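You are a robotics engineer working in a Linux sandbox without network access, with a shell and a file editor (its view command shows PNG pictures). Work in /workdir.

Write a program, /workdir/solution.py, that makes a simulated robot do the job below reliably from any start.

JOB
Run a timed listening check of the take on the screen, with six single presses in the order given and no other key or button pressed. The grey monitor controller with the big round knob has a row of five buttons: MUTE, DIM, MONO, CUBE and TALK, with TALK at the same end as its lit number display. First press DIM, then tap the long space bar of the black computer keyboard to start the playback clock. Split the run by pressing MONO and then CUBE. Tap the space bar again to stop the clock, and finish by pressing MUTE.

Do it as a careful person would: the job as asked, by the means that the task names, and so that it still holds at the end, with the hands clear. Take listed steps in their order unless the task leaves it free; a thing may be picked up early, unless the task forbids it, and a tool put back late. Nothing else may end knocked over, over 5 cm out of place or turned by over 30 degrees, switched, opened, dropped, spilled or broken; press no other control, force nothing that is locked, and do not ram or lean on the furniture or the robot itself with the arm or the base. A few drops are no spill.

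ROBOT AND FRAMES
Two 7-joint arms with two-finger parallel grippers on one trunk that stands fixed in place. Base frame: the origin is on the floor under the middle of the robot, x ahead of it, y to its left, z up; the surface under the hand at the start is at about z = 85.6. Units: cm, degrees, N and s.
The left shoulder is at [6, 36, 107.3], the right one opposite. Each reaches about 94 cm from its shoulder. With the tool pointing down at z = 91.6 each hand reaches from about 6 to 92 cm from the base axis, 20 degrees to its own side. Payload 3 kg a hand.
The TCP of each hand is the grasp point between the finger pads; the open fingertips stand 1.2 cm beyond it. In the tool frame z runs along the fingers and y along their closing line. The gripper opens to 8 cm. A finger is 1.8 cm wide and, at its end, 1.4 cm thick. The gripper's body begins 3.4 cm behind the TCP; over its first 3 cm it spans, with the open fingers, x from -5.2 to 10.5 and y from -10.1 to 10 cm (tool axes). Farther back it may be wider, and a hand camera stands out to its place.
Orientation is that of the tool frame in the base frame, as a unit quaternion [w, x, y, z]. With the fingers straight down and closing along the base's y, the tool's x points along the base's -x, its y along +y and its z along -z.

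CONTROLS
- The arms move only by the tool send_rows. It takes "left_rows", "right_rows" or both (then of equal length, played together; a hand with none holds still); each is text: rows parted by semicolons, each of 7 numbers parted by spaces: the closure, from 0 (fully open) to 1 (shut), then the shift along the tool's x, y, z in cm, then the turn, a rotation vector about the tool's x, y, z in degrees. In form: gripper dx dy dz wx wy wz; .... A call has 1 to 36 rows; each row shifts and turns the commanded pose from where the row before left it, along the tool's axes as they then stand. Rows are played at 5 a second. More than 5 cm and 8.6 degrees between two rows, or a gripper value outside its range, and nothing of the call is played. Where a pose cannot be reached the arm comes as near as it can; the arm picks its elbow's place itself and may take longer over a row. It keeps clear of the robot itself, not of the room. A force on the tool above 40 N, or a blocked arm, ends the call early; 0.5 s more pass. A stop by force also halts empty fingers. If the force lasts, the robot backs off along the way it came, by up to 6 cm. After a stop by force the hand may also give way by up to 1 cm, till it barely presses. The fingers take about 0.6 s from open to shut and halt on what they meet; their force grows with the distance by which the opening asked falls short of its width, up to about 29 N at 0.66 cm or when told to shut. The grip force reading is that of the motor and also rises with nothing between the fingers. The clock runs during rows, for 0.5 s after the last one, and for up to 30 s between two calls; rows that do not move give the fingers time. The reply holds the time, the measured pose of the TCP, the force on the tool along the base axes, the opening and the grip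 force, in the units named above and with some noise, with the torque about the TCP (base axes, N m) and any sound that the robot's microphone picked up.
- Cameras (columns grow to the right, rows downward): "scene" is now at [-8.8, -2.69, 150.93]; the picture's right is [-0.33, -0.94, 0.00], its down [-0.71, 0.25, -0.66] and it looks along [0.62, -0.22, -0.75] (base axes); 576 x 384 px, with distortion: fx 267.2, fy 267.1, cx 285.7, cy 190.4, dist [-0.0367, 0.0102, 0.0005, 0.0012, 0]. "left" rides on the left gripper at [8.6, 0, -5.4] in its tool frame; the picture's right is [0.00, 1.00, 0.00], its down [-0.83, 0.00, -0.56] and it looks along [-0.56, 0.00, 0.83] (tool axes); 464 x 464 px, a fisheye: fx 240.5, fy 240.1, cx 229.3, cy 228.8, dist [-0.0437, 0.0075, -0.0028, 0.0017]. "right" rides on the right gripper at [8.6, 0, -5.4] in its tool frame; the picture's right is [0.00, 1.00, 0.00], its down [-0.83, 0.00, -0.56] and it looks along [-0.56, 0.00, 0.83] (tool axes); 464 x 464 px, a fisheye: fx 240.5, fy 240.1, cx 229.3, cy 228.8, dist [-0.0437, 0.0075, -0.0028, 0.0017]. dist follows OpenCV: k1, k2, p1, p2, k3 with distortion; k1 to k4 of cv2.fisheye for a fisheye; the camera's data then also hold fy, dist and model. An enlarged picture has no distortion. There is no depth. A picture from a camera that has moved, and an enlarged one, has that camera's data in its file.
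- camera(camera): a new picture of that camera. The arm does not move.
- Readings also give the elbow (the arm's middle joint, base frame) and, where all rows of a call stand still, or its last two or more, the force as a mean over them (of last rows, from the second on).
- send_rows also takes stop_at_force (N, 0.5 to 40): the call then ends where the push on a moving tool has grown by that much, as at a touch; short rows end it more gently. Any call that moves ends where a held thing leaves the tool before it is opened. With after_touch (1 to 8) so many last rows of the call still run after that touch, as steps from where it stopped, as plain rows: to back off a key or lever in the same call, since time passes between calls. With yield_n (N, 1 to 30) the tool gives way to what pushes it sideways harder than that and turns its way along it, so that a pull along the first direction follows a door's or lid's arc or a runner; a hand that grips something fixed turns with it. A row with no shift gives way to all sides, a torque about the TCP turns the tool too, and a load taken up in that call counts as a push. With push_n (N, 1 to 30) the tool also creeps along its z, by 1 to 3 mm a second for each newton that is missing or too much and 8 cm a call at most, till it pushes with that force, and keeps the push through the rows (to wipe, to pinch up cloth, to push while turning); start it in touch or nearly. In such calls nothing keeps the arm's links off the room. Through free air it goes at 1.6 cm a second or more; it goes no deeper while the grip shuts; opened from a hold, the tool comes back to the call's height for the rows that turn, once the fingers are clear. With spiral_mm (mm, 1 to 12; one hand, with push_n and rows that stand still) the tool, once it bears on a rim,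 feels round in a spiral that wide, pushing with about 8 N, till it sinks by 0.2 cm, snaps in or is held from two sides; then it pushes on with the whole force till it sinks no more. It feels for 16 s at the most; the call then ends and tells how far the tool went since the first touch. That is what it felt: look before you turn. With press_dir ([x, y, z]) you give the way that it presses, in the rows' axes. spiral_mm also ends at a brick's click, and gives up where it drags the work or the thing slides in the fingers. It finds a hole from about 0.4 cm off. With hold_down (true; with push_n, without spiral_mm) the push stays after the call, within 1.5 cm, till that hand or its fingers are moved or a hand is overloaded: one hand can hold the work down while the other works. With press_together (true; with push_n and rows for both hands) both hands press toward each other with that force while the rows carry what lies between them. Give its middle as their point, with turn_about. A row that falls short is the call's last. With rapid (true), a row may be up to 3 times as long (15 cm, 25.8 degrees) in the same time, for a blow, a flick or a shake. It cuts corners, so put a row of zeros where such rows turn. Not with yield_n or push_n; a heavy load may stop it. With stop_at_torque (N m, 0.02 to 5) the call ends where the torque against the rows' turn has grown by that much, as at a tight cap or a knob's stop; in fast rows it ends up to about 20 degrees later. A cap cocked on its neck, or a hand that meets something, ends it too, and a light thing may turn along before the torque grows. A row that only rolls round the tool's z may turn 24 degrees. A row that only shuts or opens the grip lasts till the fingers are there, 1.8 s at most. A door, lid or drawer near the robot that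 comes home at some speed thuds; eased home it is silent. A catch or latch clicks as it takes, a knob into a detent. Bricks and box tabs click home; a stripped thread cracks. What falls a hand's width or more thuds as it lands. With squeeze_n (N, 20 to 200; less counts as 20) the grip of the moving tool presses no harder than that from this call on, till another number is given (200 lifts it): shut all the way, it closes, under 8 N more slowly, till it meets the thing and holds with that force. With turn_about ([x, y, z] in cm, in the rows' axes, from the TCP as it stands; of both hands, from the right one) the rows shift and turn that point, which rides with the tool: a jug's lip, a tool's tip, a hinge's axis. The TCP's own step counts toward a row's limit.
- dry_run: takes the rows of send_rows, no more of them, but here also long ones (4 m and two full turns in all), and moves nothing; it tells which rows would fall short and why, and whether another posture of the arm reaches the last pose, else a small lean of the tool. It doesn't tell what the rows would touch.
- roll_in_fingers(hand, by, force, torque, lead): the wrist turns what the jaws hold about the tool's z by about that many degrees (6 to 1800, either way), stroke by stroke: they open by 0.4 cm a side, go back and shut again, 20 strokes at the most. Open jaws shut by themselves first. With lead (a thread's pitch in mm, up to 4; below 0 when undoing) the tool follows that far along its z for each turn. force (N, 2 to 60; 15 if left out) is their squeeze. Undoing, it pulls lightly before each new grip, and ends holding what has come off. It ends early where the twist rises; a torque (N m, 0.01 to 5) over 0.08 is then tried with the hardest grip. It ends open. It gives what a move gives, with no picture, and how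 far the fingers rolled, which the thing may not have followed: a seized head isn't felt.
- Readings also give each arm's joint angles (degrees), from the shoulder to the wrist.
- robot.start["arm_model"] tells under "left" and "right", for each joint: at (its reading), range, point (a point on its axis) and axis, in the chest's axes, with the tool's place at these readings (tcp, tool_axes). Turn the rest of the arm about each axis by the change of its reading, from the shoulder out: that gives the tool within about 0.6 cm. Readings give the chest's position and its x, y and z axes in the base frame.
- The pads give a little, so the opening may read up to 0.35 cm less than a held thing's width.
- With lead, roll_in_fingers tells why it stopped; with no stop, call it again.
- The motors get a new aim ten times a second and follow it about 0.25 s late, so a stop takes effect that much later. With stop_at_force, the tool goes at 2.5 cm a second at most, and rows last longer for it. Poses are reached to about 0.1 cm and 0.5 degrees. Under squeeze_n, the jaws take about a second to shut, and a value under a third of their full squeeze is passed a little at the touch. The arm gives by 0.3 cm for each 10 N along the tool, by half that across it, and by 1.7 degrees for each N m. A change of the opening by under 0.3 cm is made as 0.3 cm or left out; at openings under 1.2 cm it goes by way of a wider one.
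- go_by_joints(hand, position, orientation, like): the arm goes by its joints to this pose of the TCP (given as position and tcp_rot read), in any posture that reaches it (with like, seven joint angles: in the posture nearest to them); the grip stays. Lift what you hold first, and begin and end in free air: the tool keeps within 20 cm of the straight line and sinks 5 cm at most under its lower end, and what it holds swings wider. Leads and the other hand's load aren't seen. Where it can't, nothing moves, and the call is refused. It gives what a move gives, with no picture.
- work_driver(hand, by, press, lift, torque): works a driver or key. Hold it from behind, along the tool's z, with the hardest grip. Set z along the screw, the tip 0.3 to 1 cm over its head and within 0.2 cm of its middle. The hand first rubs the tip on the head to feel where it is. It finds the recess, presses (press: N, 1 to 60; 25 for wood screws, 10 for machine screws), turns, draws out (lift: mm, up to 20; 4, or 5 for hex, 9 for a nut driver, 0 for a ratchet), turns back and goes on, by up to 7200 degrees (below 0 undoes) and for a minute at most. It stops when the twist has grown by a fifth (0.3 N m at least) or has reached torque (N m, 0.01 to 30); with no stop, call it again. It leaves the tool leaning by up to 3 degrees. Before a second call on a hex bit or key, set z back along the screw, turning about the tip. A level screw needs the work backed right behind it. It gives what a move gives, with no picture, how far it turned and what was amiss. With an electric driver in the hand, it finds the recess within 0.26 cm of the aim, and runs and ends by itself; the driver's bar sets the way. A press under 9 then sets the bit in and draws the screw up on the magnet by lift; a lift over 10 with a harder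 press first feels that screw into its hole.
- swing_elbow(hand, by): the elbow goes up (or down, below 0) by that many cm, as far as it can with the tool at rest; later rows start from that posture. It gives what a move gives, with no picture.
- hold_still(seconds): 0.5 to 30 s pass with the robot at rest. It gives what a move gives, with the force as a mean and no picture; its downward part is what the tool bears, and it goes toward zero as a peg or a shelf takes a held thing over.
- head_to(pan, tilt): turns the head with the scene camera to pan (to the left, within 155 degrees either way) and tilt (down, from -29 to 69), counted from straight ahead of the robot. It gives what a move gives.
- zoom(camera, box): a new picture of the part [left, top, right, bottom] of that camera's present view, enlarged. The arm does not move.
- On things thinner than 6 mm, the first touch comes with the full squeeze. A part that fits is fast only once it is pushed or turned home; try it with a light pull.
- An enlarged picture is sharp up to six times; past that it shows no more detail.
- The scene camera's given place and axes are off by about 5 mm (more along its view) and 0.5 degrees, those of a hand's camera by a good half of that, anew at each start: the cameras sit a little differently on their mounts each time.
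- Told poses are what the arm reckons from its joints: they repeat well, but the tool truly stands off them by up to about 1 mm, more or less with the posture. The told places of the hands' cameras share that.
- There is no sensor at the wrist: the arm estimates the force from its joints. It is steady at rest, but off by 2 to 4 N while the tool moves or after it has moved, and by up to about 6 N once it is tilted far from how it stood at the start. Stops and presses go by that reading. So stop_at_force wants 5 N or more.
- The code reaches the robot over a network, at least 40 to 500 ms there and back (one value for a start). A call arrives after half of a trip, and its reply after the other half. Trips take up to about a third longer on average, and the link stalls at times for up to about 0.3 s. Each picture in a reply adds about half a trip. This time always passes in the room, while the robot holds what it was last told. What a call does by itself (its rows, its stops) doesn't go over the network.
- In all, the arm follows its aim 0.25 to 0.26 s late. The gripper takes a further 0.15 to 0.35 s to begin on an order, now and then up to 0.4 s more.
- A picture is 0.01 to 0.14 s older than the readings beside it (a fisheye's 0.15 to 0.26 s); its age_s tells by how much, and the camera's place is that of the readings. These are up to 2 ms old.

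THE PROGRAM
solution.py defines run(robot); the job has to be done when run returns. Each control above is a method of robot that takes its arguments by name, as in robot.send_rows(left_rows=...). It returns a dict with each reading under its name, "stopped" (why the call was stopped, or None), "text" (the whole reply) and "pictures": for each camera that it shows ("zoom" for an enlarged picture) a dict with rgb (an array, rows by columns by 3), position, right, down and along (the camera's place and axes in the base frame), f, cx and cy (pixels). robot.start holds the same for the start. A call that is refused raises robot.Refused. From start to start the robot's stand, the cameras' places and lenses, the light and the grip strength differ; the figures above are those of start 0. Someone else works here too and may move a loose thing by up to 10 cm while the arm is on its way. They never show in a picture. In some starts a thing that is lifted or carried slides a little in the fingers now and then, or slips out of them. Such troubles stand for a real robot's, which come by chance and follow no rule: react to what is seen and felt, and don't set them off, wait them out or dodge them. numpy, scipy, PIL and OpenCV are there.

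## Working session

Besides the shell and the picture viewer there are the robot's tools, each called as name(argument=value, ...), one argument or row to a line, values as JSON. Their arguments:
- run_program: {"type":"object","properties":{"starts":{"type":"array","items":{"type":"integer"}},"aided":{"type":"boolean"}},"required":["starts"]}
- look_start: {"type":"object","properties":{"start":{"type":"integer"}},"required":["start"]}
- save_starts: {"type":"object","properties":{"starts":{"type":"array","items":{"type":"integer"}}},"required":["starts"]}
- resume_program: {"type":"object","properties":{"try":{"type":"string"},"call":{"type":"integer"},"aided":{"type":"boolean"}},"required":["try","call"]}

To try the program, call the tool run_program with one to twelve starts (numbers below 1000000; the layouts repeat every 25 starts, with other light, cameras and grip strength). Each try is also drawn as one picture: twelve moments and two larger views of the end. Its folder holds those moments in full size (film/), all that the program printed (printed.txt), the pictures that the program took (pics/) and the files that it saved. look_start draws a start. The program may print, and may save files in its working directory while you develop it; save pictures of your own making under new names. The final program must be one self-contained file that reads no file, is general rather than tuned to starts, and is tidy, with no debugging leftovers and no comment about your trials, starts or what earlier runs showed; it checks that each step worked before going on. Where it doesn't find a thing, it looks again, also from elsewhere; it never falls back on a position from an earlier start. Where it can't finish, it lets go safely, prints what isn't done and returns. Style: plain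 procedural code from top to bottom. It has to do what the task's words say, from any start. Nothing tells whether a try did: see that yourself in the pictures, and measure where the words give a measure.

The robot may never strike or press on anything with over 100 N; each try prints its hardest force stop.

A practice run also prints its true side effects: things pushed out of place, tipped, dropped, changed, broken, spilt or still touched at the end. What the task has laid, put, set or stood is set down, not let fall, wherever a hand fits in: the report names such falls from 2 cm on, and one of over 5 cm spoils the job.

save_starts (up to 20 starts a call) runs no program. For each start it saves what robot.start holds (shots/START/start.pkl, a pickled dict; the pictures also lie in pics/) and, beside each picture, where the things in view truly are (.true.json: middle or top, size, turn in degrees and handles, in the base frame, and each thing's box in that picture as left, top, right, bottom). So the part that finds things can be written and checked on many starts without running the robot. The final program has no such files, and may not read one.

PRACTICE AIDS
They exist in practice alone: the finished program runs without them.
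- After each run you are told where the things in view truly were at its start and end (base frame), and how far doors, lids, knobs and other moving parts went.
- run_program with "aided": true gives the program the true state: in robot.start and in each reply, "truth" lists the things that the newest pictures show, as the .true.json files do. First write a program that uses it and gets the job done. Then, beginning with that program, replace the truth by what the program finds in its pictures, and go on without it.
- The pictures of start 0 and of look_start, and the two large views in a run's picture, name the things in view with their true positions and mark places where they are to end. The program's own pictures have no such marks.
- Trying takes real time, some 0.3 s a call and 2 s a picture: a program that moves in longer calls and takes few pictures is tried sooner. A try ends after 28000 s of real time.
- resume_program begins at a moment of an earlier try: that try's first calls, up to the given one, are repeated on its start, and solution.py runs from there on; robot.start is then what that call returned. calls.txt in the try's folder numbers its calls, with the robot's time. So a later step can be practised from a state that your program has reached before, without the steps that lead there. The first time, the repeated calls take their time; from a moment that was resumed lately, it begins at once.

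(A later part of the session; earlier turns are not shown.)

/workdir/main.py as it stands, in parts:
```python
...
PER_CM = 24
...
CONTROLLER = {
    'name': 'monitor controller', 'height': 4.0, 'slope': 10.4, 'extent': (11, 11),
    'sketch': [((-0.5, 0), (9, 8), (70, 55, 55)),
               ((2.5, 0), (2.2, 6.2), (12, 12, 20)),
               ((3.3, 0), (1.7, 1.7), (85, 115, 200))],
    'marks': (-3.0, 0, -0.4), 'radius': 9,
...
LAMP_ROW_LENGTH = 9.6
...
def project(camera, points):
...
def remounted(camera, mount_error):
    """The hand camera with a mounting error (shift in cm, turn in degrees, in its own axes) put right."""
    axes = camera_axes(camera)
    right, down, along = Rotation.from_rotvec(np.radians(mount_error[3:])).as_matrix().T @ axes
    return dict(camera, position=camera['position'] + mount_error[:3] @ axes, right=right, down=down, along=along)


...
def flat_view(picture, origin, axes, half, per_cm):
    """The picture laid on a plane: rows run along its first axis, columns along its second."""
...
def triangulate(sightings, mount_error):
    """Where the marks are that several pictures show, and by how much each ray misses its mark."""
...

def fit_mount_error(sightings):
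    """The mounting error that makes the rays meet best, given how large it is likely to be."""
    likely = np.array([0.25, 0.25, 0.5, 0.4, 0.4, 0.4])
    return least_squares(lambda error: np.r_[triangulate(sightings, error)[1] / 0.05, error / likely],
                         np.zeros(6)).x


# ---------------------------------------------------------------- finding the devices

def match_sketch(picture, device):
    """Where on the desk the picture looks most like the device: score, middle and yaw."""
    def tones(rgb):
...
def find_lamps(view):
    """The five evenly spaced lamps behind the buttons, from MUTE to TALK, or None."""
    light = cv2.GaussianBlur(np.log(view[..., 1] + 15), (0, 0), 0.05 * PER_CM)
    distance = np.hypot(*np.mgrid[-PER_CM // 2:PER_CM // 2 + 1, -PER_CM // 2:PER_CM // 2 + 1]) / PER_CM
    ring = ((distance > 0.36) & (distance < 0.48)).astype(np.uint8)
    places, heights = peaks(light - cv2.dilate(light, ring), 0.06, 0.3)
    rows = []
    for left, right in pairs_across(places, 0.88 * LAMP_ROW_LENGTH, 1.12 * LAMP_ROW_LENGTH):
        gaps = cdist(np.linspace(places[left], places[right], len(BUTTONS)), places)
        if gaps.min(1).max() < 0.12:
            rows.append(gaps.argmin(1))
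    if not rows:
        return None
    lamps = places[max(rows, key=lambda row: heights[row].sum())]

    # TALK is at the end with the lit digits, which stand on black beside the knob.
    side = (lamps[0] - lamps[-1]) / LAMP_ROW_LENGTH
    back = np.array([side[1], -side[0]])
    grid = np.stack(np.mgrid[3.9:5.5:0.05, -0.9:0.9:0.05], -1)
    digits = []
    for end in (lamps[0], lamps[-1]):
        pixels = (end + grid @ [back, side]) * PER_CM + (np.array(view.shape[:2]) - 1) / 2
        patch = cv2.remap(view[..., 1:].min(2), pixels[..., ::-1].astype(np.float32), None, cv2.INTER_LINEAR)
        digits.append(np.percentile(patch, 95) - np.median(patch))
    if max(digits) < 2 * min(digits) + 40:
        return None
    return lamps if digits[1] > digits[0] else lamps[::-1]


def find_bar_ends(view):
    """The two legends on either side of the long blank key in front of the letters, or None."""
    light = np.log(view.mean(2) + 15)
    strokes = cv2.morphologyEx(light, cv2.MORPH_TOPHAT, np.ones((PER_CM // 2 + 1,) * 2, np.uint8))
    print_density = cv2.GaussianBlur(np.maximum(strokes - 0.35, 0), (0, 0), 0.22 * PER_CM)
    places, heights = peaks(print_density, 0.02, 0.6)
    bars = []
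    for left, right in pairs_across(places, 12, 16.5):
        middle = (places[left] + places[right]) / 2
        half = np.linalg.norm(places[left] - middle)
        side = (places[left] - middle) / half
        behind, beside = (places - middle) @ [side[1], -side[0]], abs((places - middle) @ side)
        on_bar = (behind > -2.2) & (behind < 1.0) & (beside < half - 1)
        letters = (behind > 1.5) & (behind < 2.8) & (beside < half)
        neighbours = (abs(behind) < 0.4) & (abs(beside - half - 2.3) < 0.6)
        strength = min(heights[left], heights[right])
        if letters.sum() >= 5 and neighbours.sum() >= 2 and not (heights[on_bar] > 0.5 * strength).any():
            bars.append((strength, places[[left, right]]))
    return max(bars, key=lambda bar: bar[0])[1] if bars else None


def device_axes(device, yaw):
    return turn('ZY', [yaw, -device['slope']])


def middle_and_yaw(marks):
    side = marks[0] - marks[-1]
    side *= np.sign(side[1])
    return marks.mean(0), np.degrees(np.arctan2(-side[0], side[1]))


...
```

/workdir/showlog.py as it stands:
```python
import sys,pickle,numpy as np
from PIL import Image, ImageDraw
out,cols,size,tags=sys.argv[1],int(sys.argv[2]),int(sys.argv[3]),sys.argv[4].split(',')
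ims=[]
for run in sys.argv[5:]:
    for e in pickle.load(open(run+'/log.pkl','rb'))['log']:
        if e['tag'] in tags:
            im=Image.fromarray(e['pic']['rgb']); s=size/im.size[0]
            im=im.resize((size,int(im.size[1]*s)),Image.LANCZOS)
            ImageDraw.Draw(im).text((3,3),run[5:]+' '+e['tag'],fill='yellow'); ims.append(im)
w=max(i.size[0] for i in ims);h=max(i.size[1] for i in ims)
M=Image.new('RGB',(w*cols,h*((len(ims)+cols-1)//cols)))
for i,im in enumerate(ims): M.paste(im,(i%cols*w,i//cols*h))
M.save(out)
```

View /tmp/a.png

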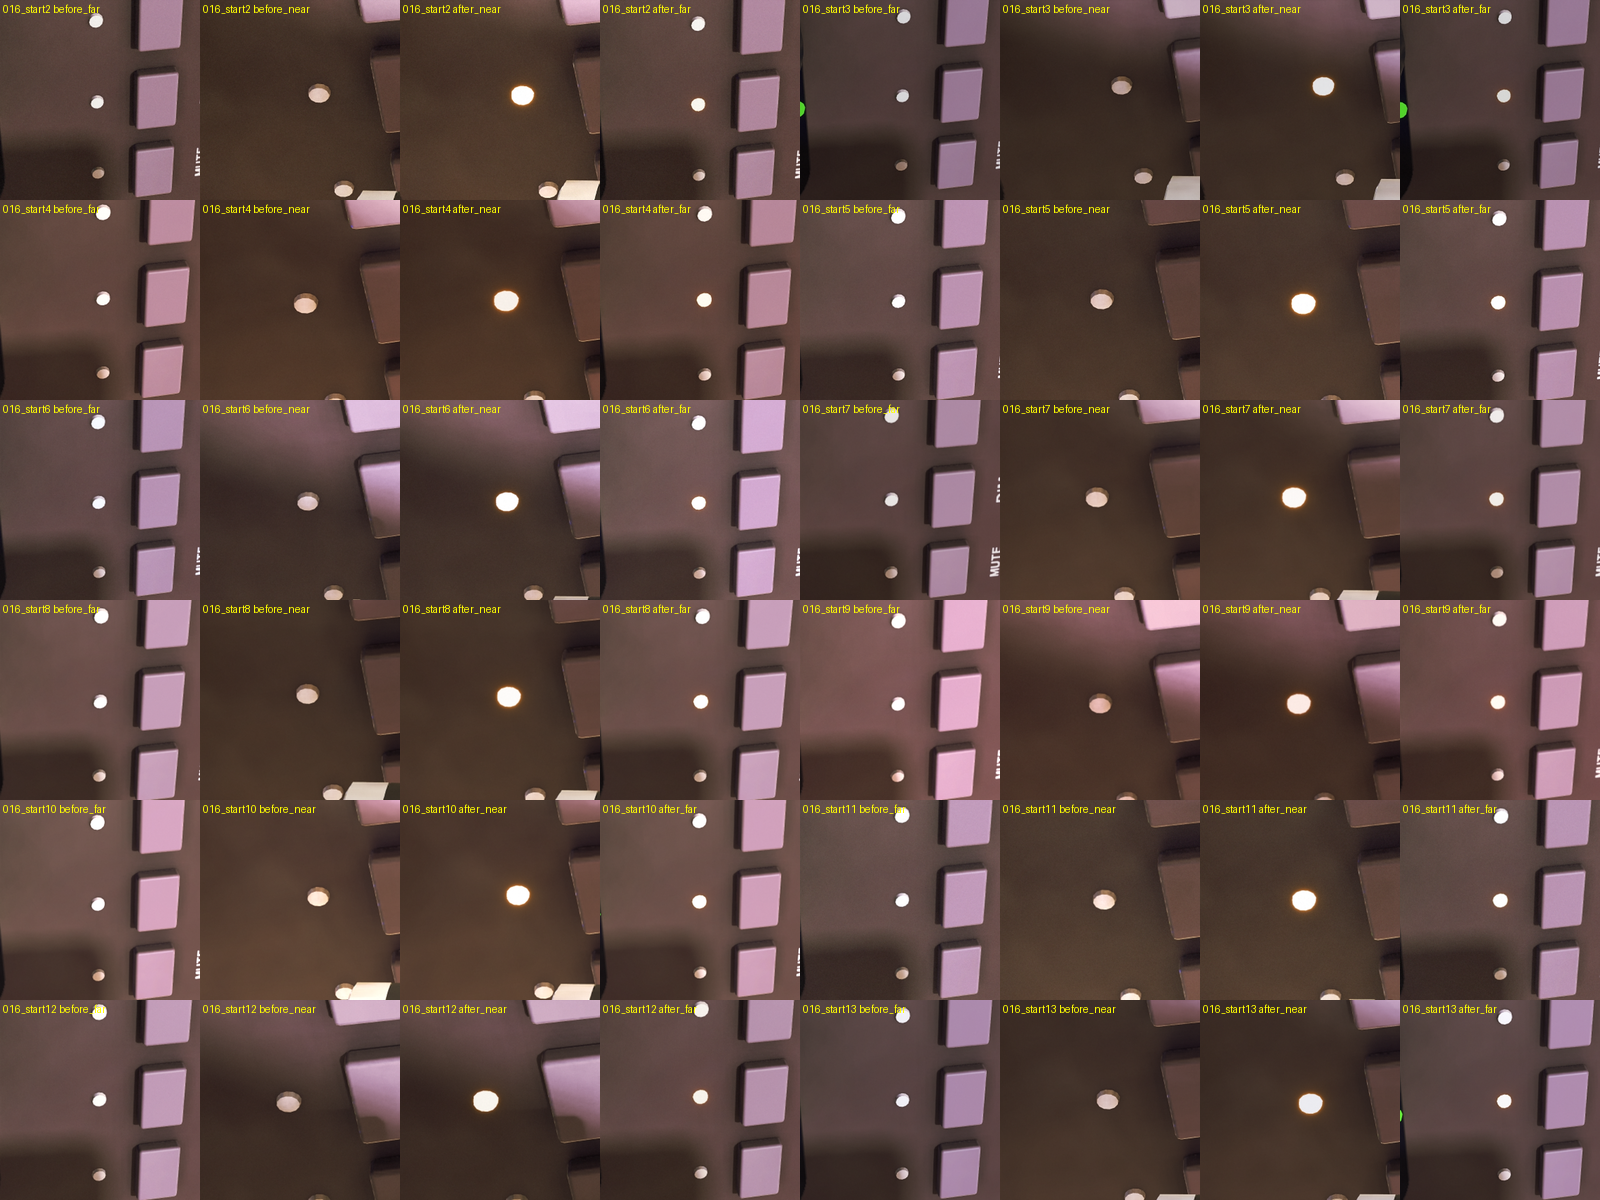

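View /tmp/b.png

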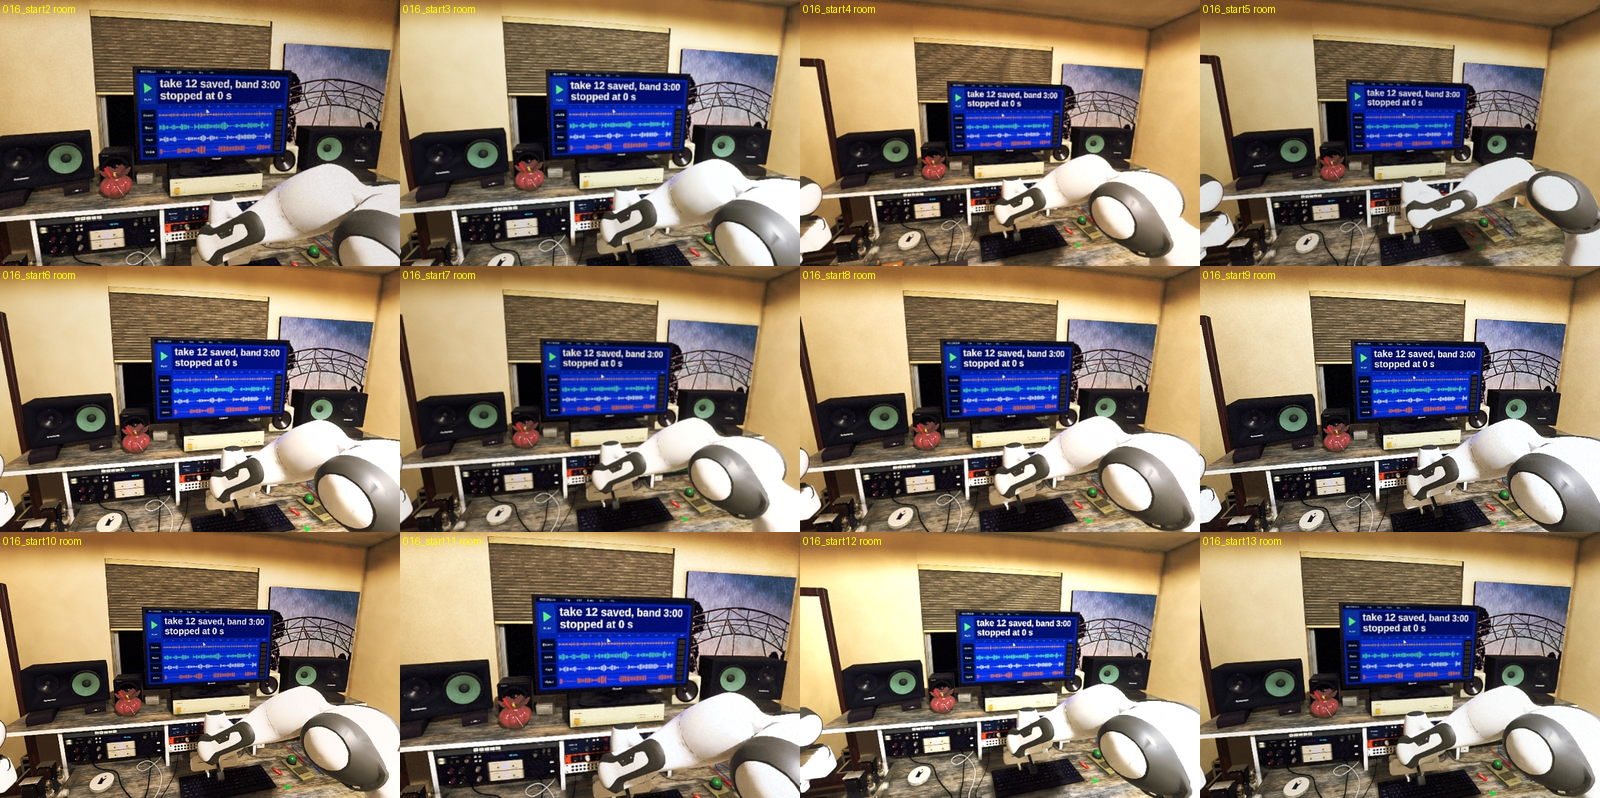

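```bash
cd /workdir && cat > t5.py <<'E'
from main import *
import pickle,glob,itertools
def glow(pic,lamp):
    v=flat_view(pic,lamp,device_axes(CONTROLLER,0),(0.7,0.7),100)
    g=cv2.GaussianBlur(v[...,1],(0,0),1.5)
    blob=g>0.6*np.median(g)+0.4*g[50:90,50:90].max()
    n,lab=cv2.connectedComponents(blob.astype(np.uint8))
    d=cv2.distanceTransform((lab!=lab[70,70]).astype(np.uint8),cv2.DIST_L2,3)
    r=v[...,0]
    return np.array([np.median(r[(d>2)&(d<6)])/np.median(r[(d>15)&(d<22)]), np.log(np.sort(v[40:100,40:100,2].ravel())[-900:].mean()/np.median(v[...,2])), (lab==lab[70,70]).sum(), np.sort(v[40:100,40:100,2].ravel())[-900:].mean()])
D={}
for n in range(2,14):
    d=D[n]=pickle.load(open(f'runs/016_start{n}/log.pkl','rb'))
    print(n,*[glow(remounted(e['pic'],d['mount_error']),e['lamp']).round(2) for e in d['log'] if e['tag'] in('before_near','after_near','before_far','after_far')])
# view subsets
for n,d in D.items():
    middle,yaw=d['ctl']; A=device_axes(CONTROLLER,yaw); d['S']={}
    for e in d['log']:
        if e['tag']=='ctl':
            p=find_lamps(flat_view(e['pic'],middle,A,(8,9),PER_CM))
            if p is not None: d['S'][e['view']]=(e['pic'],project(e['pic'],middle+p@A[:,:2].T))
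            else: print(n,'none',e['view'])
for V in [CONTROLLER['views'],[(0,0,0),(0,25,0),(90,0,25),(90,0,0)],[(0,25,0),(90,0,25),(90,0,0)],[(0,0,25),(0,0,-25),(90,0,25),(90,0,0)],[(0,0,25),(0,25,0),(0,0,-25),(90,0,25),(90,0,0)],list(D[3]['S'])]:
    E=[];M=[]
    for n,d in D.items():
        S=[d['S'][v] for v in V if v in d['S']]
        err=fit_mount_error(S); L,miss=triangulate(S,err)
        E.append(L.mean(0)-d['T']['mono button']['handles'][0]); M.append(abs(miss).max())
    print(V,np.mean(E,0).round(3),np.std(E,0).round(3),np.max(M).round(3))
E
python t5.py
```

```text
2 [  0.95   1.32 929.   220.72] [9.8000e-01 1.1700e+00 1.9099e+04 1.2051e+02] [1.0000e+00 1.2000e+00 1.8749e+04 1.3989e+02] [   1.11    1.37 1105.    236.78]
3 [9.400e-01 1.310e+00 9.530e+02 2.054e+02] [9.6000e-01 7.6000e-01 1.8995e+04 7.0400e+01] [1.0000e+00 1.2800e+00 1.8724e+04 1.2340e+02] [1.1100e+00 1.3500e+00 1.1430e+03 2.1184e+02]
4 [9.6000e-01 1.3700e+00 1.0720e+03 2.4378e+02] [  1.01   1.5  949.   167.71] [1.3700e+00 1.8700e+00 1.4110e+03 2.3349e+02] [1.130e+00 1.390e+00 1.271e+03 2.397e+02]
5 [9.5000e-01 1.2800e+00 1.0600e+03 2.5015e+02] [  0.99   1.5  915.   179.48] [   1.37    1.78 1354.    254.48] [1.1200e+00 1.3300e+00 1.2520e+03 2.5433e+02]
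6 [9.5000e-01 1.2500e+00 1.0340e+03 2.4722e+02] [9.7000e-01 1.4500e+00 1.8966e+04 1.7888e+02] [1.2800e+00 1.8300e+00 1.2840e+03 2.5451e+02] [1.1300e+00 1.1300e+00 1.2520e+03 2.5451e+02]
7 [9.6000e-01 1.2700e+00 1.0810e+03 2.2166e+02] [  0.97   1.49 928.   176.15] [   1.38    1.85 1359.    246.34] [1.1400e+00 1.2800e+00 1.2740e+03 2.3128e+02]
8 [9.5000e-01 1.2300e+00 1.0600e+03 2.4894e+02] [  0.99   1.47 886.   166.23] [   1.36    1.84 1305.    249.24] [1.1200e+00 1.2500e+00 1.2540e+03 2.5432e+02]
9 [9.6000e-01 1.1100e+00 1.1310e+03 2.5208e+02] [  0.98   1.4  914.   158.28] [1.3000e+00 1.8900e+00 1.3590e+03 2.2826e+02] [1.1400e+00 1.2000e+00 1.2810e+03 2.4169e+02]
10 [9.6000e-01 1.1900e+00 1.0360e+03 2.5112e+02] [1.0000e+00 9.1000e-01 1.9052e+04 1.2540e+02] [1.0000e+00 1.2700e+00 1.8661e+04 1.6656e+02] [1.1000e+00 1.2500e+00 1.2010e+03 2.5422e+02]
11 [9.5000e-01 1.2300e+00 1.1010e+03 2.5149e+02] [  0.99   1.45 916.   203.39] [1.3600e+00 1.7500e+00 1.3960e+03 2.5455e+02] [1.110e+00 1.290e+00 1.290e+03 2.542e+02]
12 [9.6000e-01 1.2200e+00 1.1440e+03 2.4687e+02] [9.3000e-01 1.1400e+00 1.8784e+04 1.2461e+02] [1.0000e+00 1.7300e+00 1.8411e+04 2.2516e+02] [1.1400e+00 1.2400e+00 1.3490e+03 2.3383e+02]
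13 [9.5000e-01 1.2900e+00 1.0600e+03 2.4002e+02] [  0.99   1.49 920.   177.43] [   1.38    1.82 1364.    240.46] [1.1300e+00 1.3100e+00 1.2460e+03 2.4905e+02]
2 none (0, 25, 0)
2 none (0, 0, -25)
2 none (90, 0, 25)
[(0, 0, 0), (0, 25, 0), (45, 0, 0), (90, 0, 25), (90, 0, 0)] [ 1.591 -0.003 -0.077] [0.041 0.065 0.079] 0.058
[(0, 0, 0), (0, 25, 0), (90, 0, 25), (90, 0, 0)] [ 1.595 -0.002 -0.077] [0.043 0.064 0.113] 0.051
[(0, 25, 0), (90, 0, 25), (90, 0, 0)] [ 1.576 -0.761  1.199] [0.062 2.518 4.162] 0.047
[(0, 0, 25), (0, 0, -25), (90, 0, 25), (90, 0, 0)] [ 1.595  0.012 -0.111] [0.049 0.079 0.178] 0.047
[(0, 0, 25), (0, 25, 0), (0, 0, -25), (90, 0, 25), (90, 0, 0)] [ 1.596  0.011 -0.113] [0.047 0.077 0.178] 0.046
[(-40, 0, 0), (0, 0, 0), (0, 25, 0), (0, 0, 25), (0, 0, -25), (45, 0, 0), (90, 0, 25), (90, 25, 0), (90, 0, -20), (90, 0, 0)] [ 1.592 -0.011 -0.049] [0.036 0.063 0.028] 0.078
```

```bash
cd /workdir && cat > t6.py <<'E'
from main import *
import pickle
np.set_printoptions(suppress=True,linewidth=200)
for n in range(2,14):
    d=pickle.load(open(f'runs/016_start{n}/log.pkl','rb'))
    out=[]
    for e in d['log']:
        if e['tag'] in('before_near','after_near','before_far'):
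            pic=remounted(e['pic'],d['mount_error']); u=project(pic,e['lamp'])[0]
            g=cv2.GaussianBlur(pic['rgb'][...,1].astype(np.float32),(0,0),12)[150:314,150:314]
            y,x=np.unravel_index(g.argmax(),g.shape)
            out+=[u.round(),np.array([x+150,y+150])-u.round(), round(pic['f'])]
    middle,yaw=d['ctl']; A=device_axes(CONTROLLER,yaw); S=[]
    for e in d['log']:
        if e['tag']=='ctl':
            p=find_lamps(flat_view(e['pic'],middle,A,(8,9),PER_CM))
            if p is not None: S.append((e['pic'],project(e['pic'],middle+p@A[:,:2].T)))
    L,_=triangulate(S,d['mount_error'])
    print(n,*out,(L[0]-L[-1]).round(2),d['mount_error'].round(2),d['start']['pictures']['right']['f'])
E
python t6.py
```

```text
2 [232. 235.] [-6.  2.] 1731 [239. 238.] [ 36. -18.] 1731 [235. 239.] [ 49. -18.] 1731 [0.02 9.03 0.02] [ 0.08  0.09  0.72 -0.29  0.01 -0.02] 240.5
3 [236. 226.] [ 2. -3.] 1731 [235. 219.] [ 46. -17.] 1731 [241. 222.] [ 45. -22.] 1731 [ 0.    9.14 -0.03] [-0.21 -0.21  0.11  0.11 -0.27 -0.05] 240.5
4 [240. 227.] [-1.  2.] 1731 [253. 230.] [-9. 14.] 1731 [250. 227.] [-4.  7.] 1731 [ 0.01  9.67 -0.01] [-0.03 -0.16  0.56  0.03 -0.05 -0.08] 240.5
5 [230. 236.] [-1. -1.] 1731 [230. 231.] [5. 3.] 1731 [235. 242.] [ 4. -1.] 1731 [-0.    9.59 -0.02] [ 0.02  0.14  0.39  0.06 -0.13 -0.11] 240.5
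6 [224. 235.] [5. 3.] 1731 [225. 232.] [25.  5.] 1731 [223. 238.] [25. -3.] 1731 [-0.    9.41 -0.03] [ 0.2  -0.22  0.03 -0.01  0.14 -0.08] 240.5
7 [209. 230.] [3. 1.] 1731 [228. 231.] [-4. -2.] 1731 [219. 233.] [-2. -7.] 1731 [0.06 9.63 0.  ] [ 0.14  0.15  0.12 -0.1   0.15 -0.09] 240.5
8 [230. 233.] [3. 3.] 1731 [239. 226.] [ 9. -4.] 1731 [234. 230.] [18. -6.] 1731 [0.04 9.48 0.01] [-0.05  0.36  0.5  -0.17 -0.13 -0.3 ] 240.5
9 [227. 244.] [ 1. -3.] 1731 [227. 235.] [4. 9.] 1731 [229. 239.] [0. 1.] 1731 [ 0.02  9.6  -0.04] [-0.18  0.05  0.14 -0.09 -0.07  0.15] 240.5
10 [228. 239.] [0. 3.] 1731 [228. 237.] [45. -9.] 1731 [228. 237.] [ 45. -16.] 1731 [-0.01  9.18  0.03] [ 0.24 -0.03  0.51  0.03  0.15 -0.07] 240.5
11 [236. 231.] [1. 1.] 1731 [240. 236.] [ 1. -1.] 1731 [239. 233.] [ 2. -1.] 1731 [ 0.03  9.59 -0.03] [-0.04 -0.01  0.39  0.04 -0.09  0.06] 240.5
12 [231. 229.] [0. 2.] 1731 [245. 225.] [-40.  13.] 1731 [234. 220.] [-36.  14.] 1731 [ 0.02  9.94 -0.02] [ 0.03  0.03  0.32 -0.13 -0.01 -0.05] 240.5
13 [237. 230.] [1. 3.] 1731 [248. 228.] [1. 7.] 1731 [248. 233.] [8. 7.] 1731 [ 0.01  9.59 -0.04] [ 0.05  0.1   0.25 -0.19  0.18 -0.05] 240.5
```

```bash
cd /workdir && python - <<'E'
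import re
s=open('main.py').read()
old=s[s.index('def fit_mount_error'):s.index('# ---------------------------------------------------------------- finding the devices')]
new='''def fit_mount_error(sightings):
    """The likeliest mounting error with which the rays meet in a lamp row of the right length."""
    def misfit(error):
        lamps, misses = triangulate(sightings, error)
        stretch = np.linalg.norm(lamps[0] - lamps[-1]) - LAMP_ROW_LENGTH
        return np.r_[misses / 0.05, stretch / 0.02, error / [0.25, 0.25, 0.5, 0.4, 0.4, 0.4]]

    return least_squares(misfit, np.zeros(6)).x


'''
open('main.py','w').write(s.replace(old,new))
E
cat > t6.py <<'E'
from main import *
import pickle
np.set_printoptions(suppress=True,linewidth=200)
def glow(pic,lamp):
    v=flat_view(pic,lamp,device_axes(CONTROLLER,0),(0.7,0.7),100)
    g=cv2.GaussianBlur(v[...,1],(0,0),1.5)
    blob=g>0.6*np.median(g)+0.4*g[50:90,50:90].max()
    n,lab=cv2.connectedComponents(blob.astype(np.uint8))
    d=cv2.distanceTransform((lab!=lab[70,70]).astype(np.uint8),cv2.DIST_L2,3)
    r=v[...,0]
    return np.median(r[(d>2)&(d<6)])/np.median(r[(d>15)&(d<22)])
D={}
for n in range(2,14):
    d=D[n]=pickle.load(open(f'runs/016_start{n}/log.pkl','rb'))
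    middle,yaw=d['ctl']; A=device_axes(CONTROLLER,yaw); d['S']={}
    for e in d['log']:
        if e['tag']=='ctl':
            p=find_lamps(flat_view(e['pic'],middle,A,(8,9),PER_CM))
            if p is not None: d['S'][e['view']]=(e['pic'],project(e['pic'],middle+p@A[:,:2].T))
    S=list(d['S'].values()); err=fit_mount_error(S); L,miss=triangulate(S,err)
    out=[]
    for e in d['log']:
        if e['tag'] in('before_near','after_near','before_far','after_far'):
            pic=remounted(e['pic'],err); u=project(pic,L[1])[0]
            g=cv2.GaussianBlur(pic['rgb'][...,1].astype(np.float32),(0,0),12)[150:314,150:314]
            y,x=np.unravel_index(g.argmax(),g.shape)
            out+=[np.array([x+150,y+150])-u.round(),round(glow(pic,L[1]),2)]
    print(n,*out,(L[0]-L[-1]).round(2),err.round(2),d['start']['pictures']['right']['f'],d['start']['pictures']['scene']['f'])
for V in [CONTROLLER['views'],[(0,0,0),(0,25,0),(90,0,25),(90,0,0)],[(0,0,0),(0,0,25),(90,25,0),(90,0,-20),(90,0,0)],[(0,0,0),(0,25,0),(0,0,25),(90,0,25),(90,25,0),(90,0,0)],list(D[3]['S'])]:
    E=[];M=[]
    for n,d in D.items():
        S=[d['S'][v] for v in V if v in d['S']]
        err=fit_mount_error(S); L,miss=triangulate(S,err)
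        E.append(L.mean(0)-d['T']['mono button']['handles'][0]); M.append(abs(miss).max())
    print(V,np.mean(E,0).round(3),np.std(E,0).round(3),np.max(M).round(3),np.array(E)[:,2].round(2))
E
python t6.py; python showlog.py /tmp/a.png 5 380 ctl runs/016_start{2,3}
```

```text
2 [-1. -1.] 0.95 [-13.  -3.] 0.98 [-2. -1.] 1.36 [-2. -2.] 1.12 [0.02 9.6  0.03] [ 0.08  0.16 -0.33 -0.38  0.04 -0.01] 240.5 295.5
3 [0. 0.] 0.94 [3. 5.] 0.98 [0. 0.] 1.31 [3. 0.] 1.12 [ 0.01  9.6  -0.03] [-0.22 -0.15 -0.77  0.09 -0.29 -0.05] 240.5 274.5
4 [-1.  2.] 0.96 [-3. 12.] 1.01 [2. 4.] 1.38 [-1. -8.] 1.13 [ 0.01  9.6  -0.01] [-0.03 -0.16  0.68  0.03 -0.05 -0.08] 240.5 232.5
5 [-1. -1.] 0.95 [3. 4.] 0.99 [2. 0.] 1.37 [3. 1.] 1.12 [-0.    9.6  -0.02] [ 0.02  0.15  0.36  0.06 -0.13 -0.11] 240.5 227.7
6 [3. 2.] 0.95 [ 4. 12.] 0.95 [4. 4.] 1.29 [1. 2.] 1.13 [-0.    9.6  -0.03] [ 0.2  -0.2  -0.32 -0.02  0.14 -0.09] 240.5 261.6
7 [3. 1.] 0.96 [-1. -3.] 0.97 [ 0. -8.] 1.38 [-1.  1.] 1.14 [0.06 9.6  0.  ] [ 0.14  0.15  0.17 -0.1   0.15 -0.1 ] 240.5 258.9
8 [1. 4.] 0.95 [-6.  2.] 0.99 [ 3. -1.] 1.37 [0. 1.] 1.12 [0.04 9.6  0.01] [-0.05  0.39  0.27 -0.18 -0.12 -0.3 ] 240.5 249.0
9 [ 1. -3.] 0.96 [4. 9.] 0.98 [1. 1.] 1.3 [-1. -1.] 1.14 [ 0.02  9.6  -0.04] [-0.18  0.05  0.15 -0.09 -0.07  0.15] 240.5 255.0
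10 [0. 2.] 0.96 [4. 7.] 0.98 [3. 0.] 1.32 [ 0. -2.] 1.1 [-0.01  9.6   0.03] [ 0.25  0.03 -0.27  0.01  0.16 -0.08] 240.5 258.0
11 [1. 1.] 0.95 [ 0. -1.] 0.99 [1. 0.] 1.36 [-1.  1.] 1.11 [ 0.03  9.6  -0.03] [-0.04 -0.01  0.37  0.04 -0.09  0.06] 240.5 300.6
12 [1. 4.] 0.96 [-2.  2.] 0.95 [2. 3.] 1.27 [1. 0.] 1.13 [ 0.02  9.6  -0.02] [ 0.03 -0.02  0.91 -0.11 -0.01 -0.05] 240.5 236.2
13 [0. 3.] 0.95 [0. 7.] 0.99 [7. 7.] 1.38 [ 0. -2.] 1.13 [ 0.01  9.6  -0.04] [ 0.05  0.1   0.22 -0.19  0.18 -0.05] 240.5 272.5
[(0, 0, 0), (0, 25, 0), (45, 0, 0), (90, 0, 25), (90, 0, 0)] [ 1.591 -0.005 -0.085] [0.037 0.058 0.098] 0.058 [-0.36 -0.09 -0.1   0.   -0.06 -0.04 -0.03 -0.06 -0.15  0.02 -0.01 -0.13]
[(0, 0, 0), (0, 25, 0), (90, 0, 25), (90, 0, 0)] [ 1.595 -0.004 -0.078] [0.039 0.057 0.111] 0.051 [-0.41 -0.08 -0.07 -0.   -0.06 -0.03 -0.03 -0.04 -0.13  0.03  0.01 -0.13]
[(0, 0, 0), (0, 0, 25), (90, 25, 0), (90, 0, -20), (90, 0, 0)] [ 1.587 -0.011 -0.036] [0.039 0.053 0.039] 0.064 [ 0.03 -0.01 -0.08 -0.01 -0.05 -0.04 -0.05 -0.04  0.03 -0.11 -0.05 -0.04]
[(0, 0, 0), (0, 25, 0), (0, 0, 25), (90, 0, 25), (90, 25, 0), (90, 0, 0)] [ 1.588 -0.013 -0.057] [0.036 0.053 0.038] 0.069 [ 0.03 -0.1  -0.11 -0.02 -0.07 -0.04 -0.05 -0.05 -0.09 -0.04 -0.03 -0.1 ]
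[(-40, 0, 0), (0, 0, 0), (0, 25, 0), (0, 0, 25), (0, 0, -25), (45, 0, 0), (90, 0, 25), (90, 25, 0), (90, 0, -20), (90, 0, 0)] [ 1.594 -0.016 -0.046] [0.033 0.054 0.029] 0.08 [ 0.01 -0.05 -0.1  -0.01 -0.08 -0.04 -0.04 -0.02 -0.05 -0.05 -0.05 -0.07]
```

View /tmp/a.png

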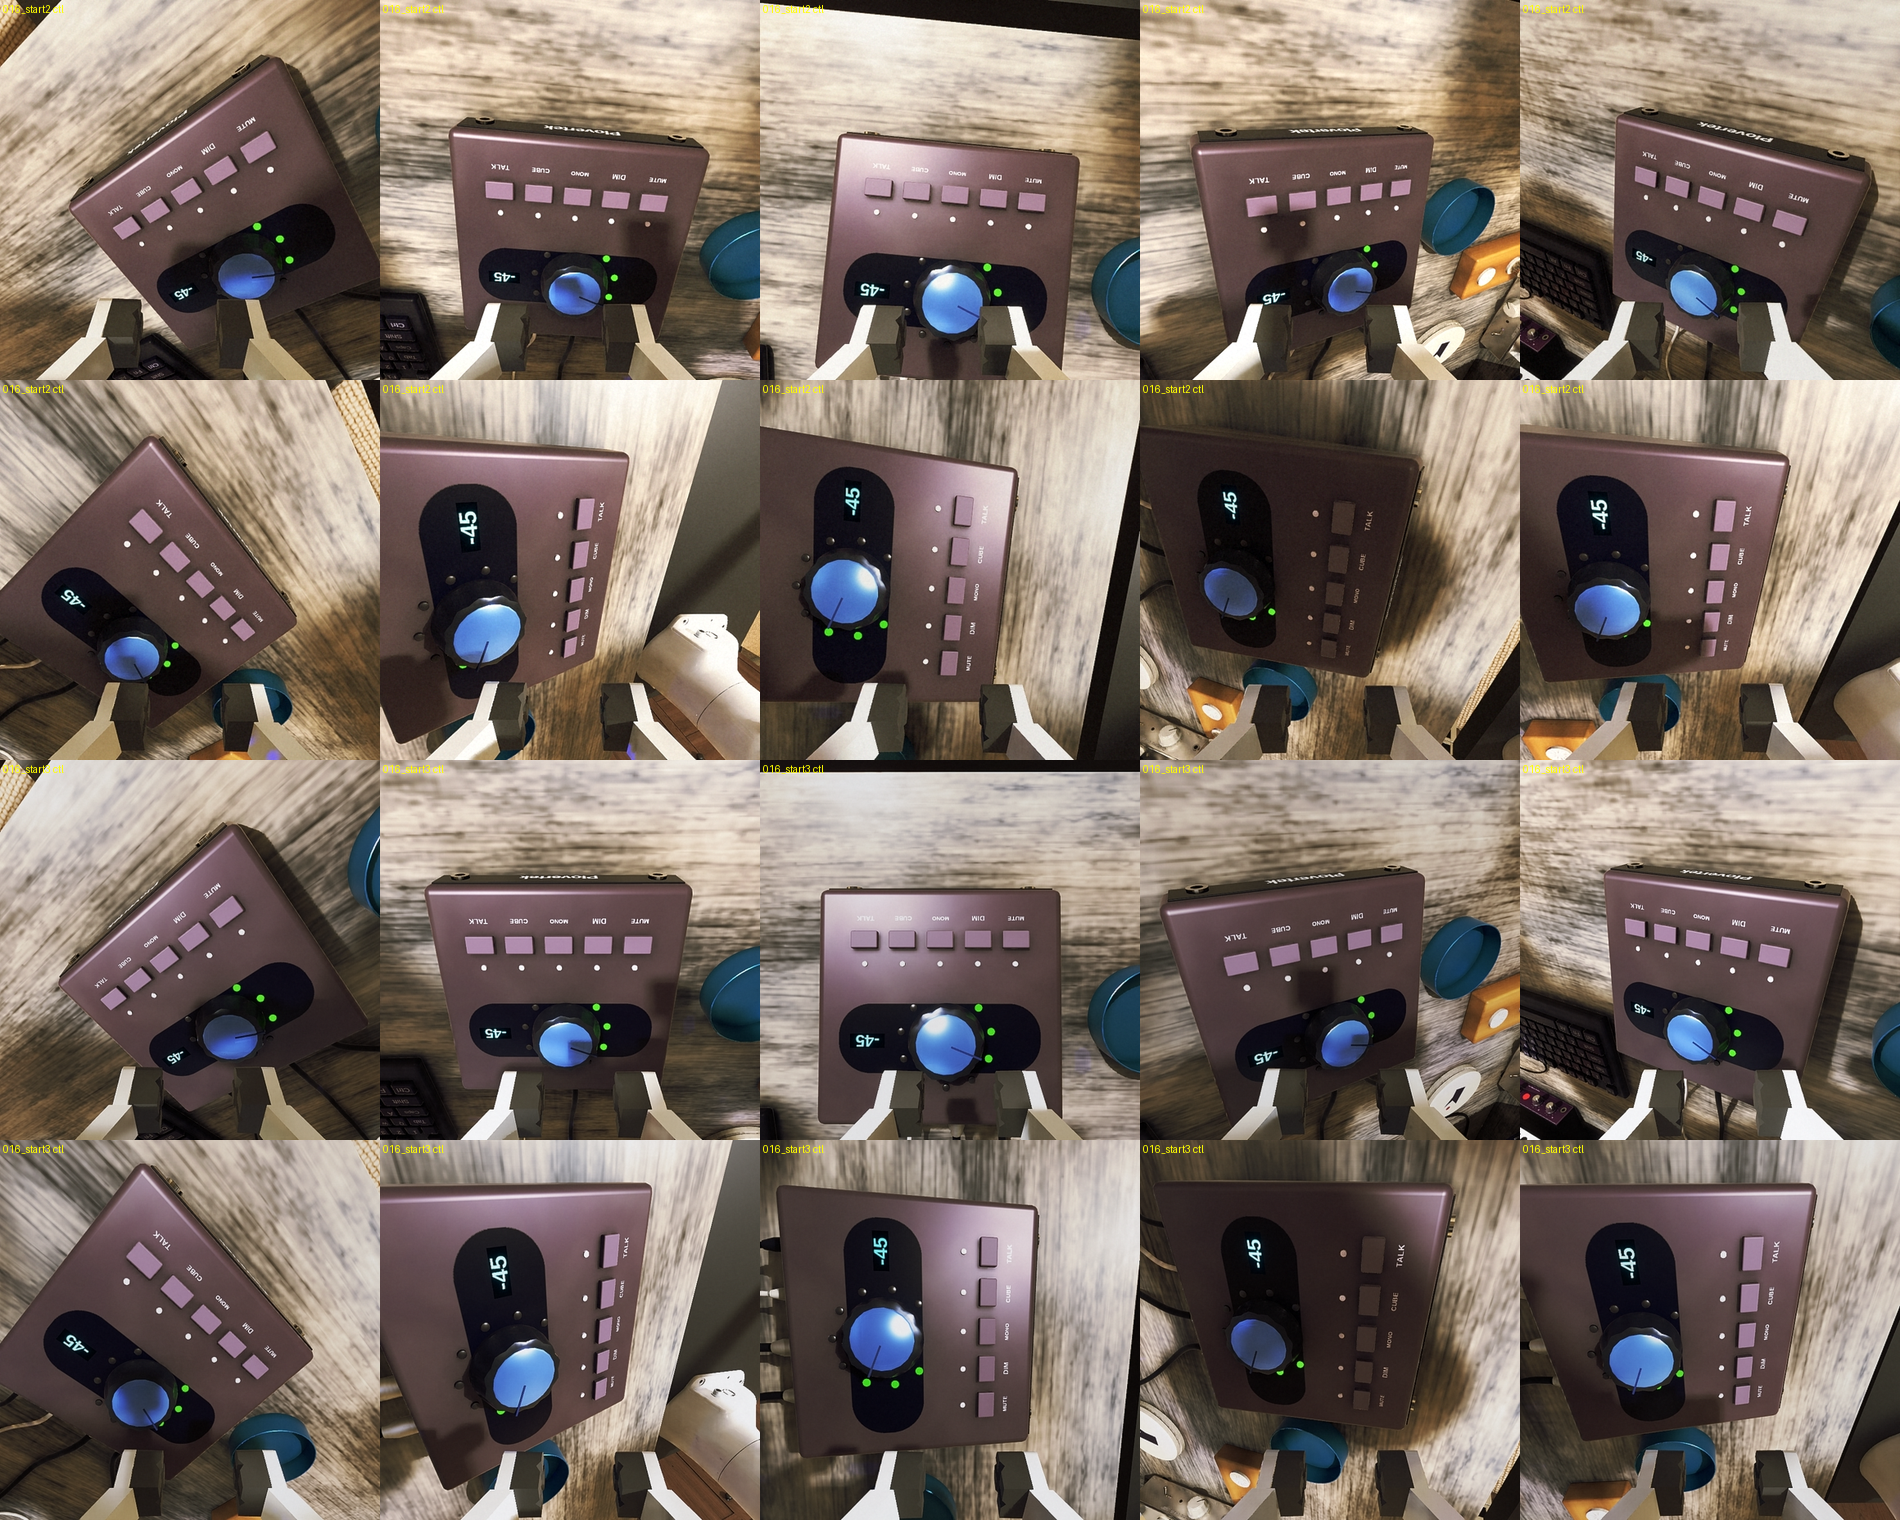

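```bash
cd /workdir && python - <<'E'
s=open('main.py').read()
old=s[s.index("    if not rows:\n        return None\n    lamps = places"):s.index('def find_bar_ends')]
new='''    return places[max(rows, key=lambda row: heights[row].sum())] if rows else None


'''
s=s.replace(old,new).replace('behind the buttons, from MUTE to TALK, or None','behind the buttons, from left to right, or None')
open('main.py','w').write(s)
E
cat > t7.py <<'E'
from main import *
import main
import pickle, itertools
np.set_printoptions(suppress=True,linewidth=200)
D={};H={}
op=main.peaks
def pk(*a):
    r=op(*a); main.last=r; return r
main.peaks=pk
for n in range(2,14):
    d=D[n]=pickle.load(open(f'runs/016_start{n}/log.pkl','rb'))
    middle,yaw=d['ctl']; A=device_axes(CONTROLLER,yaw); d['S']={}
    for e in d['log']:
        if e['tag']=='ctl':
            p=find_lamps(flat_view(e['pic'],middle,A,(8,9),PER_CM))
            if p is not None:
                d['S'][e['view']]=(e['pic'],project(e['pic'],middle+p@A[:,:2].T))
                H.setdefault(e['view'],[]).append(main.last[1][cdist(p,main.last[0]).argmin(1)].min())
    S=list(d['S'].values()); err=fit_mount_error(S); L,miss=triangulate(S,err)
    m,yaw=middle_and_yaw(L); A=device_axes(CONTROLLER,yaw)
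    out=[]
    for pic,_ in S:
        c=[]
        for end in (L[0],L[-1]):
            v=flat_view(remounted(pic,err),end+4.7*A[:,0],A,(0.8,0.9),PER_CM)
            c.append(np.percentile(v[...,1:].min(2)-v[...,0],95))
        out.append(c)
    print(n,np.array(out).T.round().astype(int).tolist(), (d['ctl'][0]-m).round(1))
for v,h in H.items(): print(v,len(h),np.min(h).round(2),np.median(h).round(2))
def ev(V):
    E=[]
    for n,d in D.items():
        S=[d['S'][v] for v in V if v in d['S']]
        err=fit_mount_error(S); L,miss=triangulate(S,err)
        E.append(L.mean(0)-d['T']['mono button']['handles'][0])
    return np.mean(E,0).round(2),np.std(E,0).round(3),np.ptp(E,axis=0).round(2)
for V in [[(0,0,25),(0,0,-25),(90,25,0),(90,0,25),(90,0,0)],[(0,0,0),(0,0,25),(0,0,-25),(90,25,0),(90,0,25),(90,0,0)]]:
    print(V,*ev(V))
    for v in V: print('  without',v,*ev([w for w in V if w!=v]))
E
python t7.py
```

```text
2 [[-2, -2, -1, -2, -1, -2, -2, -1, -3, -3], [31, 31, 41, 35, 32, 39, 32, 65, 42, 29]] [-1.  -0.4 -0.4]
3 [[-2, -2, -1, -2, -1, -2, -4, 0, -3, -2], [32, 41, 53, 37, 30, 43, 34, 93, 41, 31]] [ 0.4  1.1 -0.3]
4 [[-3, -4, -2, -4, -2, -4, -5, -2, -5, -6], [32, 33, 37, 35, 28, 39, 30, 35, 39, 28]] [-1.  -0.1 -0.3]
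5 [[-2, -2, -1, -3, -1, -2, -4, -1, -3, -3], [34, 38, 65, 35, 32, 39, 33, 86, 34, 30]] [ 0.3  1.2 -0.4]
6 [[-1, -2, -1, -2, -1, -2, -2, 0, -4, -2], [33, 39, 65, 37, 28, 40, 31, 79, 38, 30]] [ 0.8  0.2 -0.3]
7 [[-3, -3, -2, -2, -2, -3, -4, -1, -4, -3], [28, 37, 81, 35, 25, 37, 28, 89, 28, 27]] [ 1.3  1.1 -0.4]
8 [[-3, -3, -2, -3, -2, -3, -5, -1, -4, -3], [31, 37, 78, 38, 28, 25, 29, 79, 28, 31]] [ 1.4  0.7 -0.4]
9 [[-4, -5, -3, -4, -4, -5, -7, -2, -6, -4], [18, 24, 70, 22, 17, 25, 20, 74, 17, 18]] [ 0.8  0.7 -0.4]
10 [[-3, -4, -2, -4, -2, -3, -5, -2, -5, -5], [33, 40, 43, 38, 33, 40, 33, 53, 41, 31]] [-0.2  0.2 -0.4]
11 [[-1, -2, -1, -2, 0, -2, -3, 0, -3, -2], [41, 40, 67, 43, 36, 46, 38, 89, 47, 37]] [ 0.3  0.1 -0.3]
12 [[-2, -3, -1, -3, -2, -3, -4, -1, -4, -3], [31, 35, 79, 37, 28, 36, 29, 77, 25, 31]] [ 0.4 -0.4 -0.4]
13 [[-2, -2, -1, -2, -1, -2, -4, -1, -3, -3], [35, 36, 81, 37, 35, 39, 33, 91, 46, 32]] [ 0.3  0.1 -0.3]
(-40, 0, 0) 12 0.76 0.89
(0, 0, 0) 12 0.87 0.94
(0, 25, 0) 12 0.24 0.36
(0, 0, 25) 12 0.75 1.01
(0, 0, -25) 12 0.91 0.99
(45, 0, 0) 12 0.86 0.98
(90, 0, 25) 12 0.66 0.79
(90, 25, 0) 12 0.16 0.27
(90, 0, -20) 12 0.92 1.02
(90, 0, 0) 12 0.63 0.83
[(0, 0, 25), (0, 0, -25), (90, 25, 0), (90, 0, 25), (90, 0, 0)] [ 1.58 -0.01 -0.06] [0.038 0.054 0.023] [0.14 0.16 0.09]
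  without (0, 0, 25) [ 1.58 -0.01 -0.06] [0.044 0.069 0.06 ] [0.17 0.25 0.24]
  without (0, 0, -25) [ 1.58 -0.01 -0.05] [0.046 0.054 0.062] [0.17 0.17 0.24]
  without (90, 25, 0) [ 1.58 -0.01 -0.06] [0.042 0.058 0.027] [0.14 0.18 0.09]
  without (90, 0, 25) [ 1.58 -0.01 -0.05] [0.04  0.052 0.038] [0.15 0.16 0.11]
  without (90, 0, 0) [ 1.58 -0.02 -0.07] [0.039 0.052 0.03 ] [0.15 0.16 0.12]
[(0, 0, 0), (0, 0, 25), (0, 0, -25), (90, 25, 0), (90, 0, 25), (90, 0, 0)] [ 1.59 -0.01 -0.06] [0.038 0.054 0.023] [0.13 0.16 0.09]
  without (0, 0, 0) [ 1.58 -0.01 -0.06] [0.038 0.054 0.023] [0.14 0.16 0.09]
  without (0, 0, 25) [ 1.59 -0.01 -0.05] [0.038 0.058 0.042] [0.14 0.19 0.14]
  without (0, 0, -25) [ 1.59 -0.01 -0.07] [0.038 0.054 0.037] [0.12 0.16 0.11]
  without (90, 25, 0) [ 1.59 -0.01 -0.06] [0.041 0.058 0.027] [0.13 0.18 0.1 ]
  without (90, 0, 25) [ 1.59 -0.01 -0.05] [0.039 0.053 0.038] [0.14 0.16 0.12]
  without (90, 0, 0) [ 1.59 -0.02 -0.07] [0.039 0.052 0.03 ] [0.15 0.15 0.12]
```

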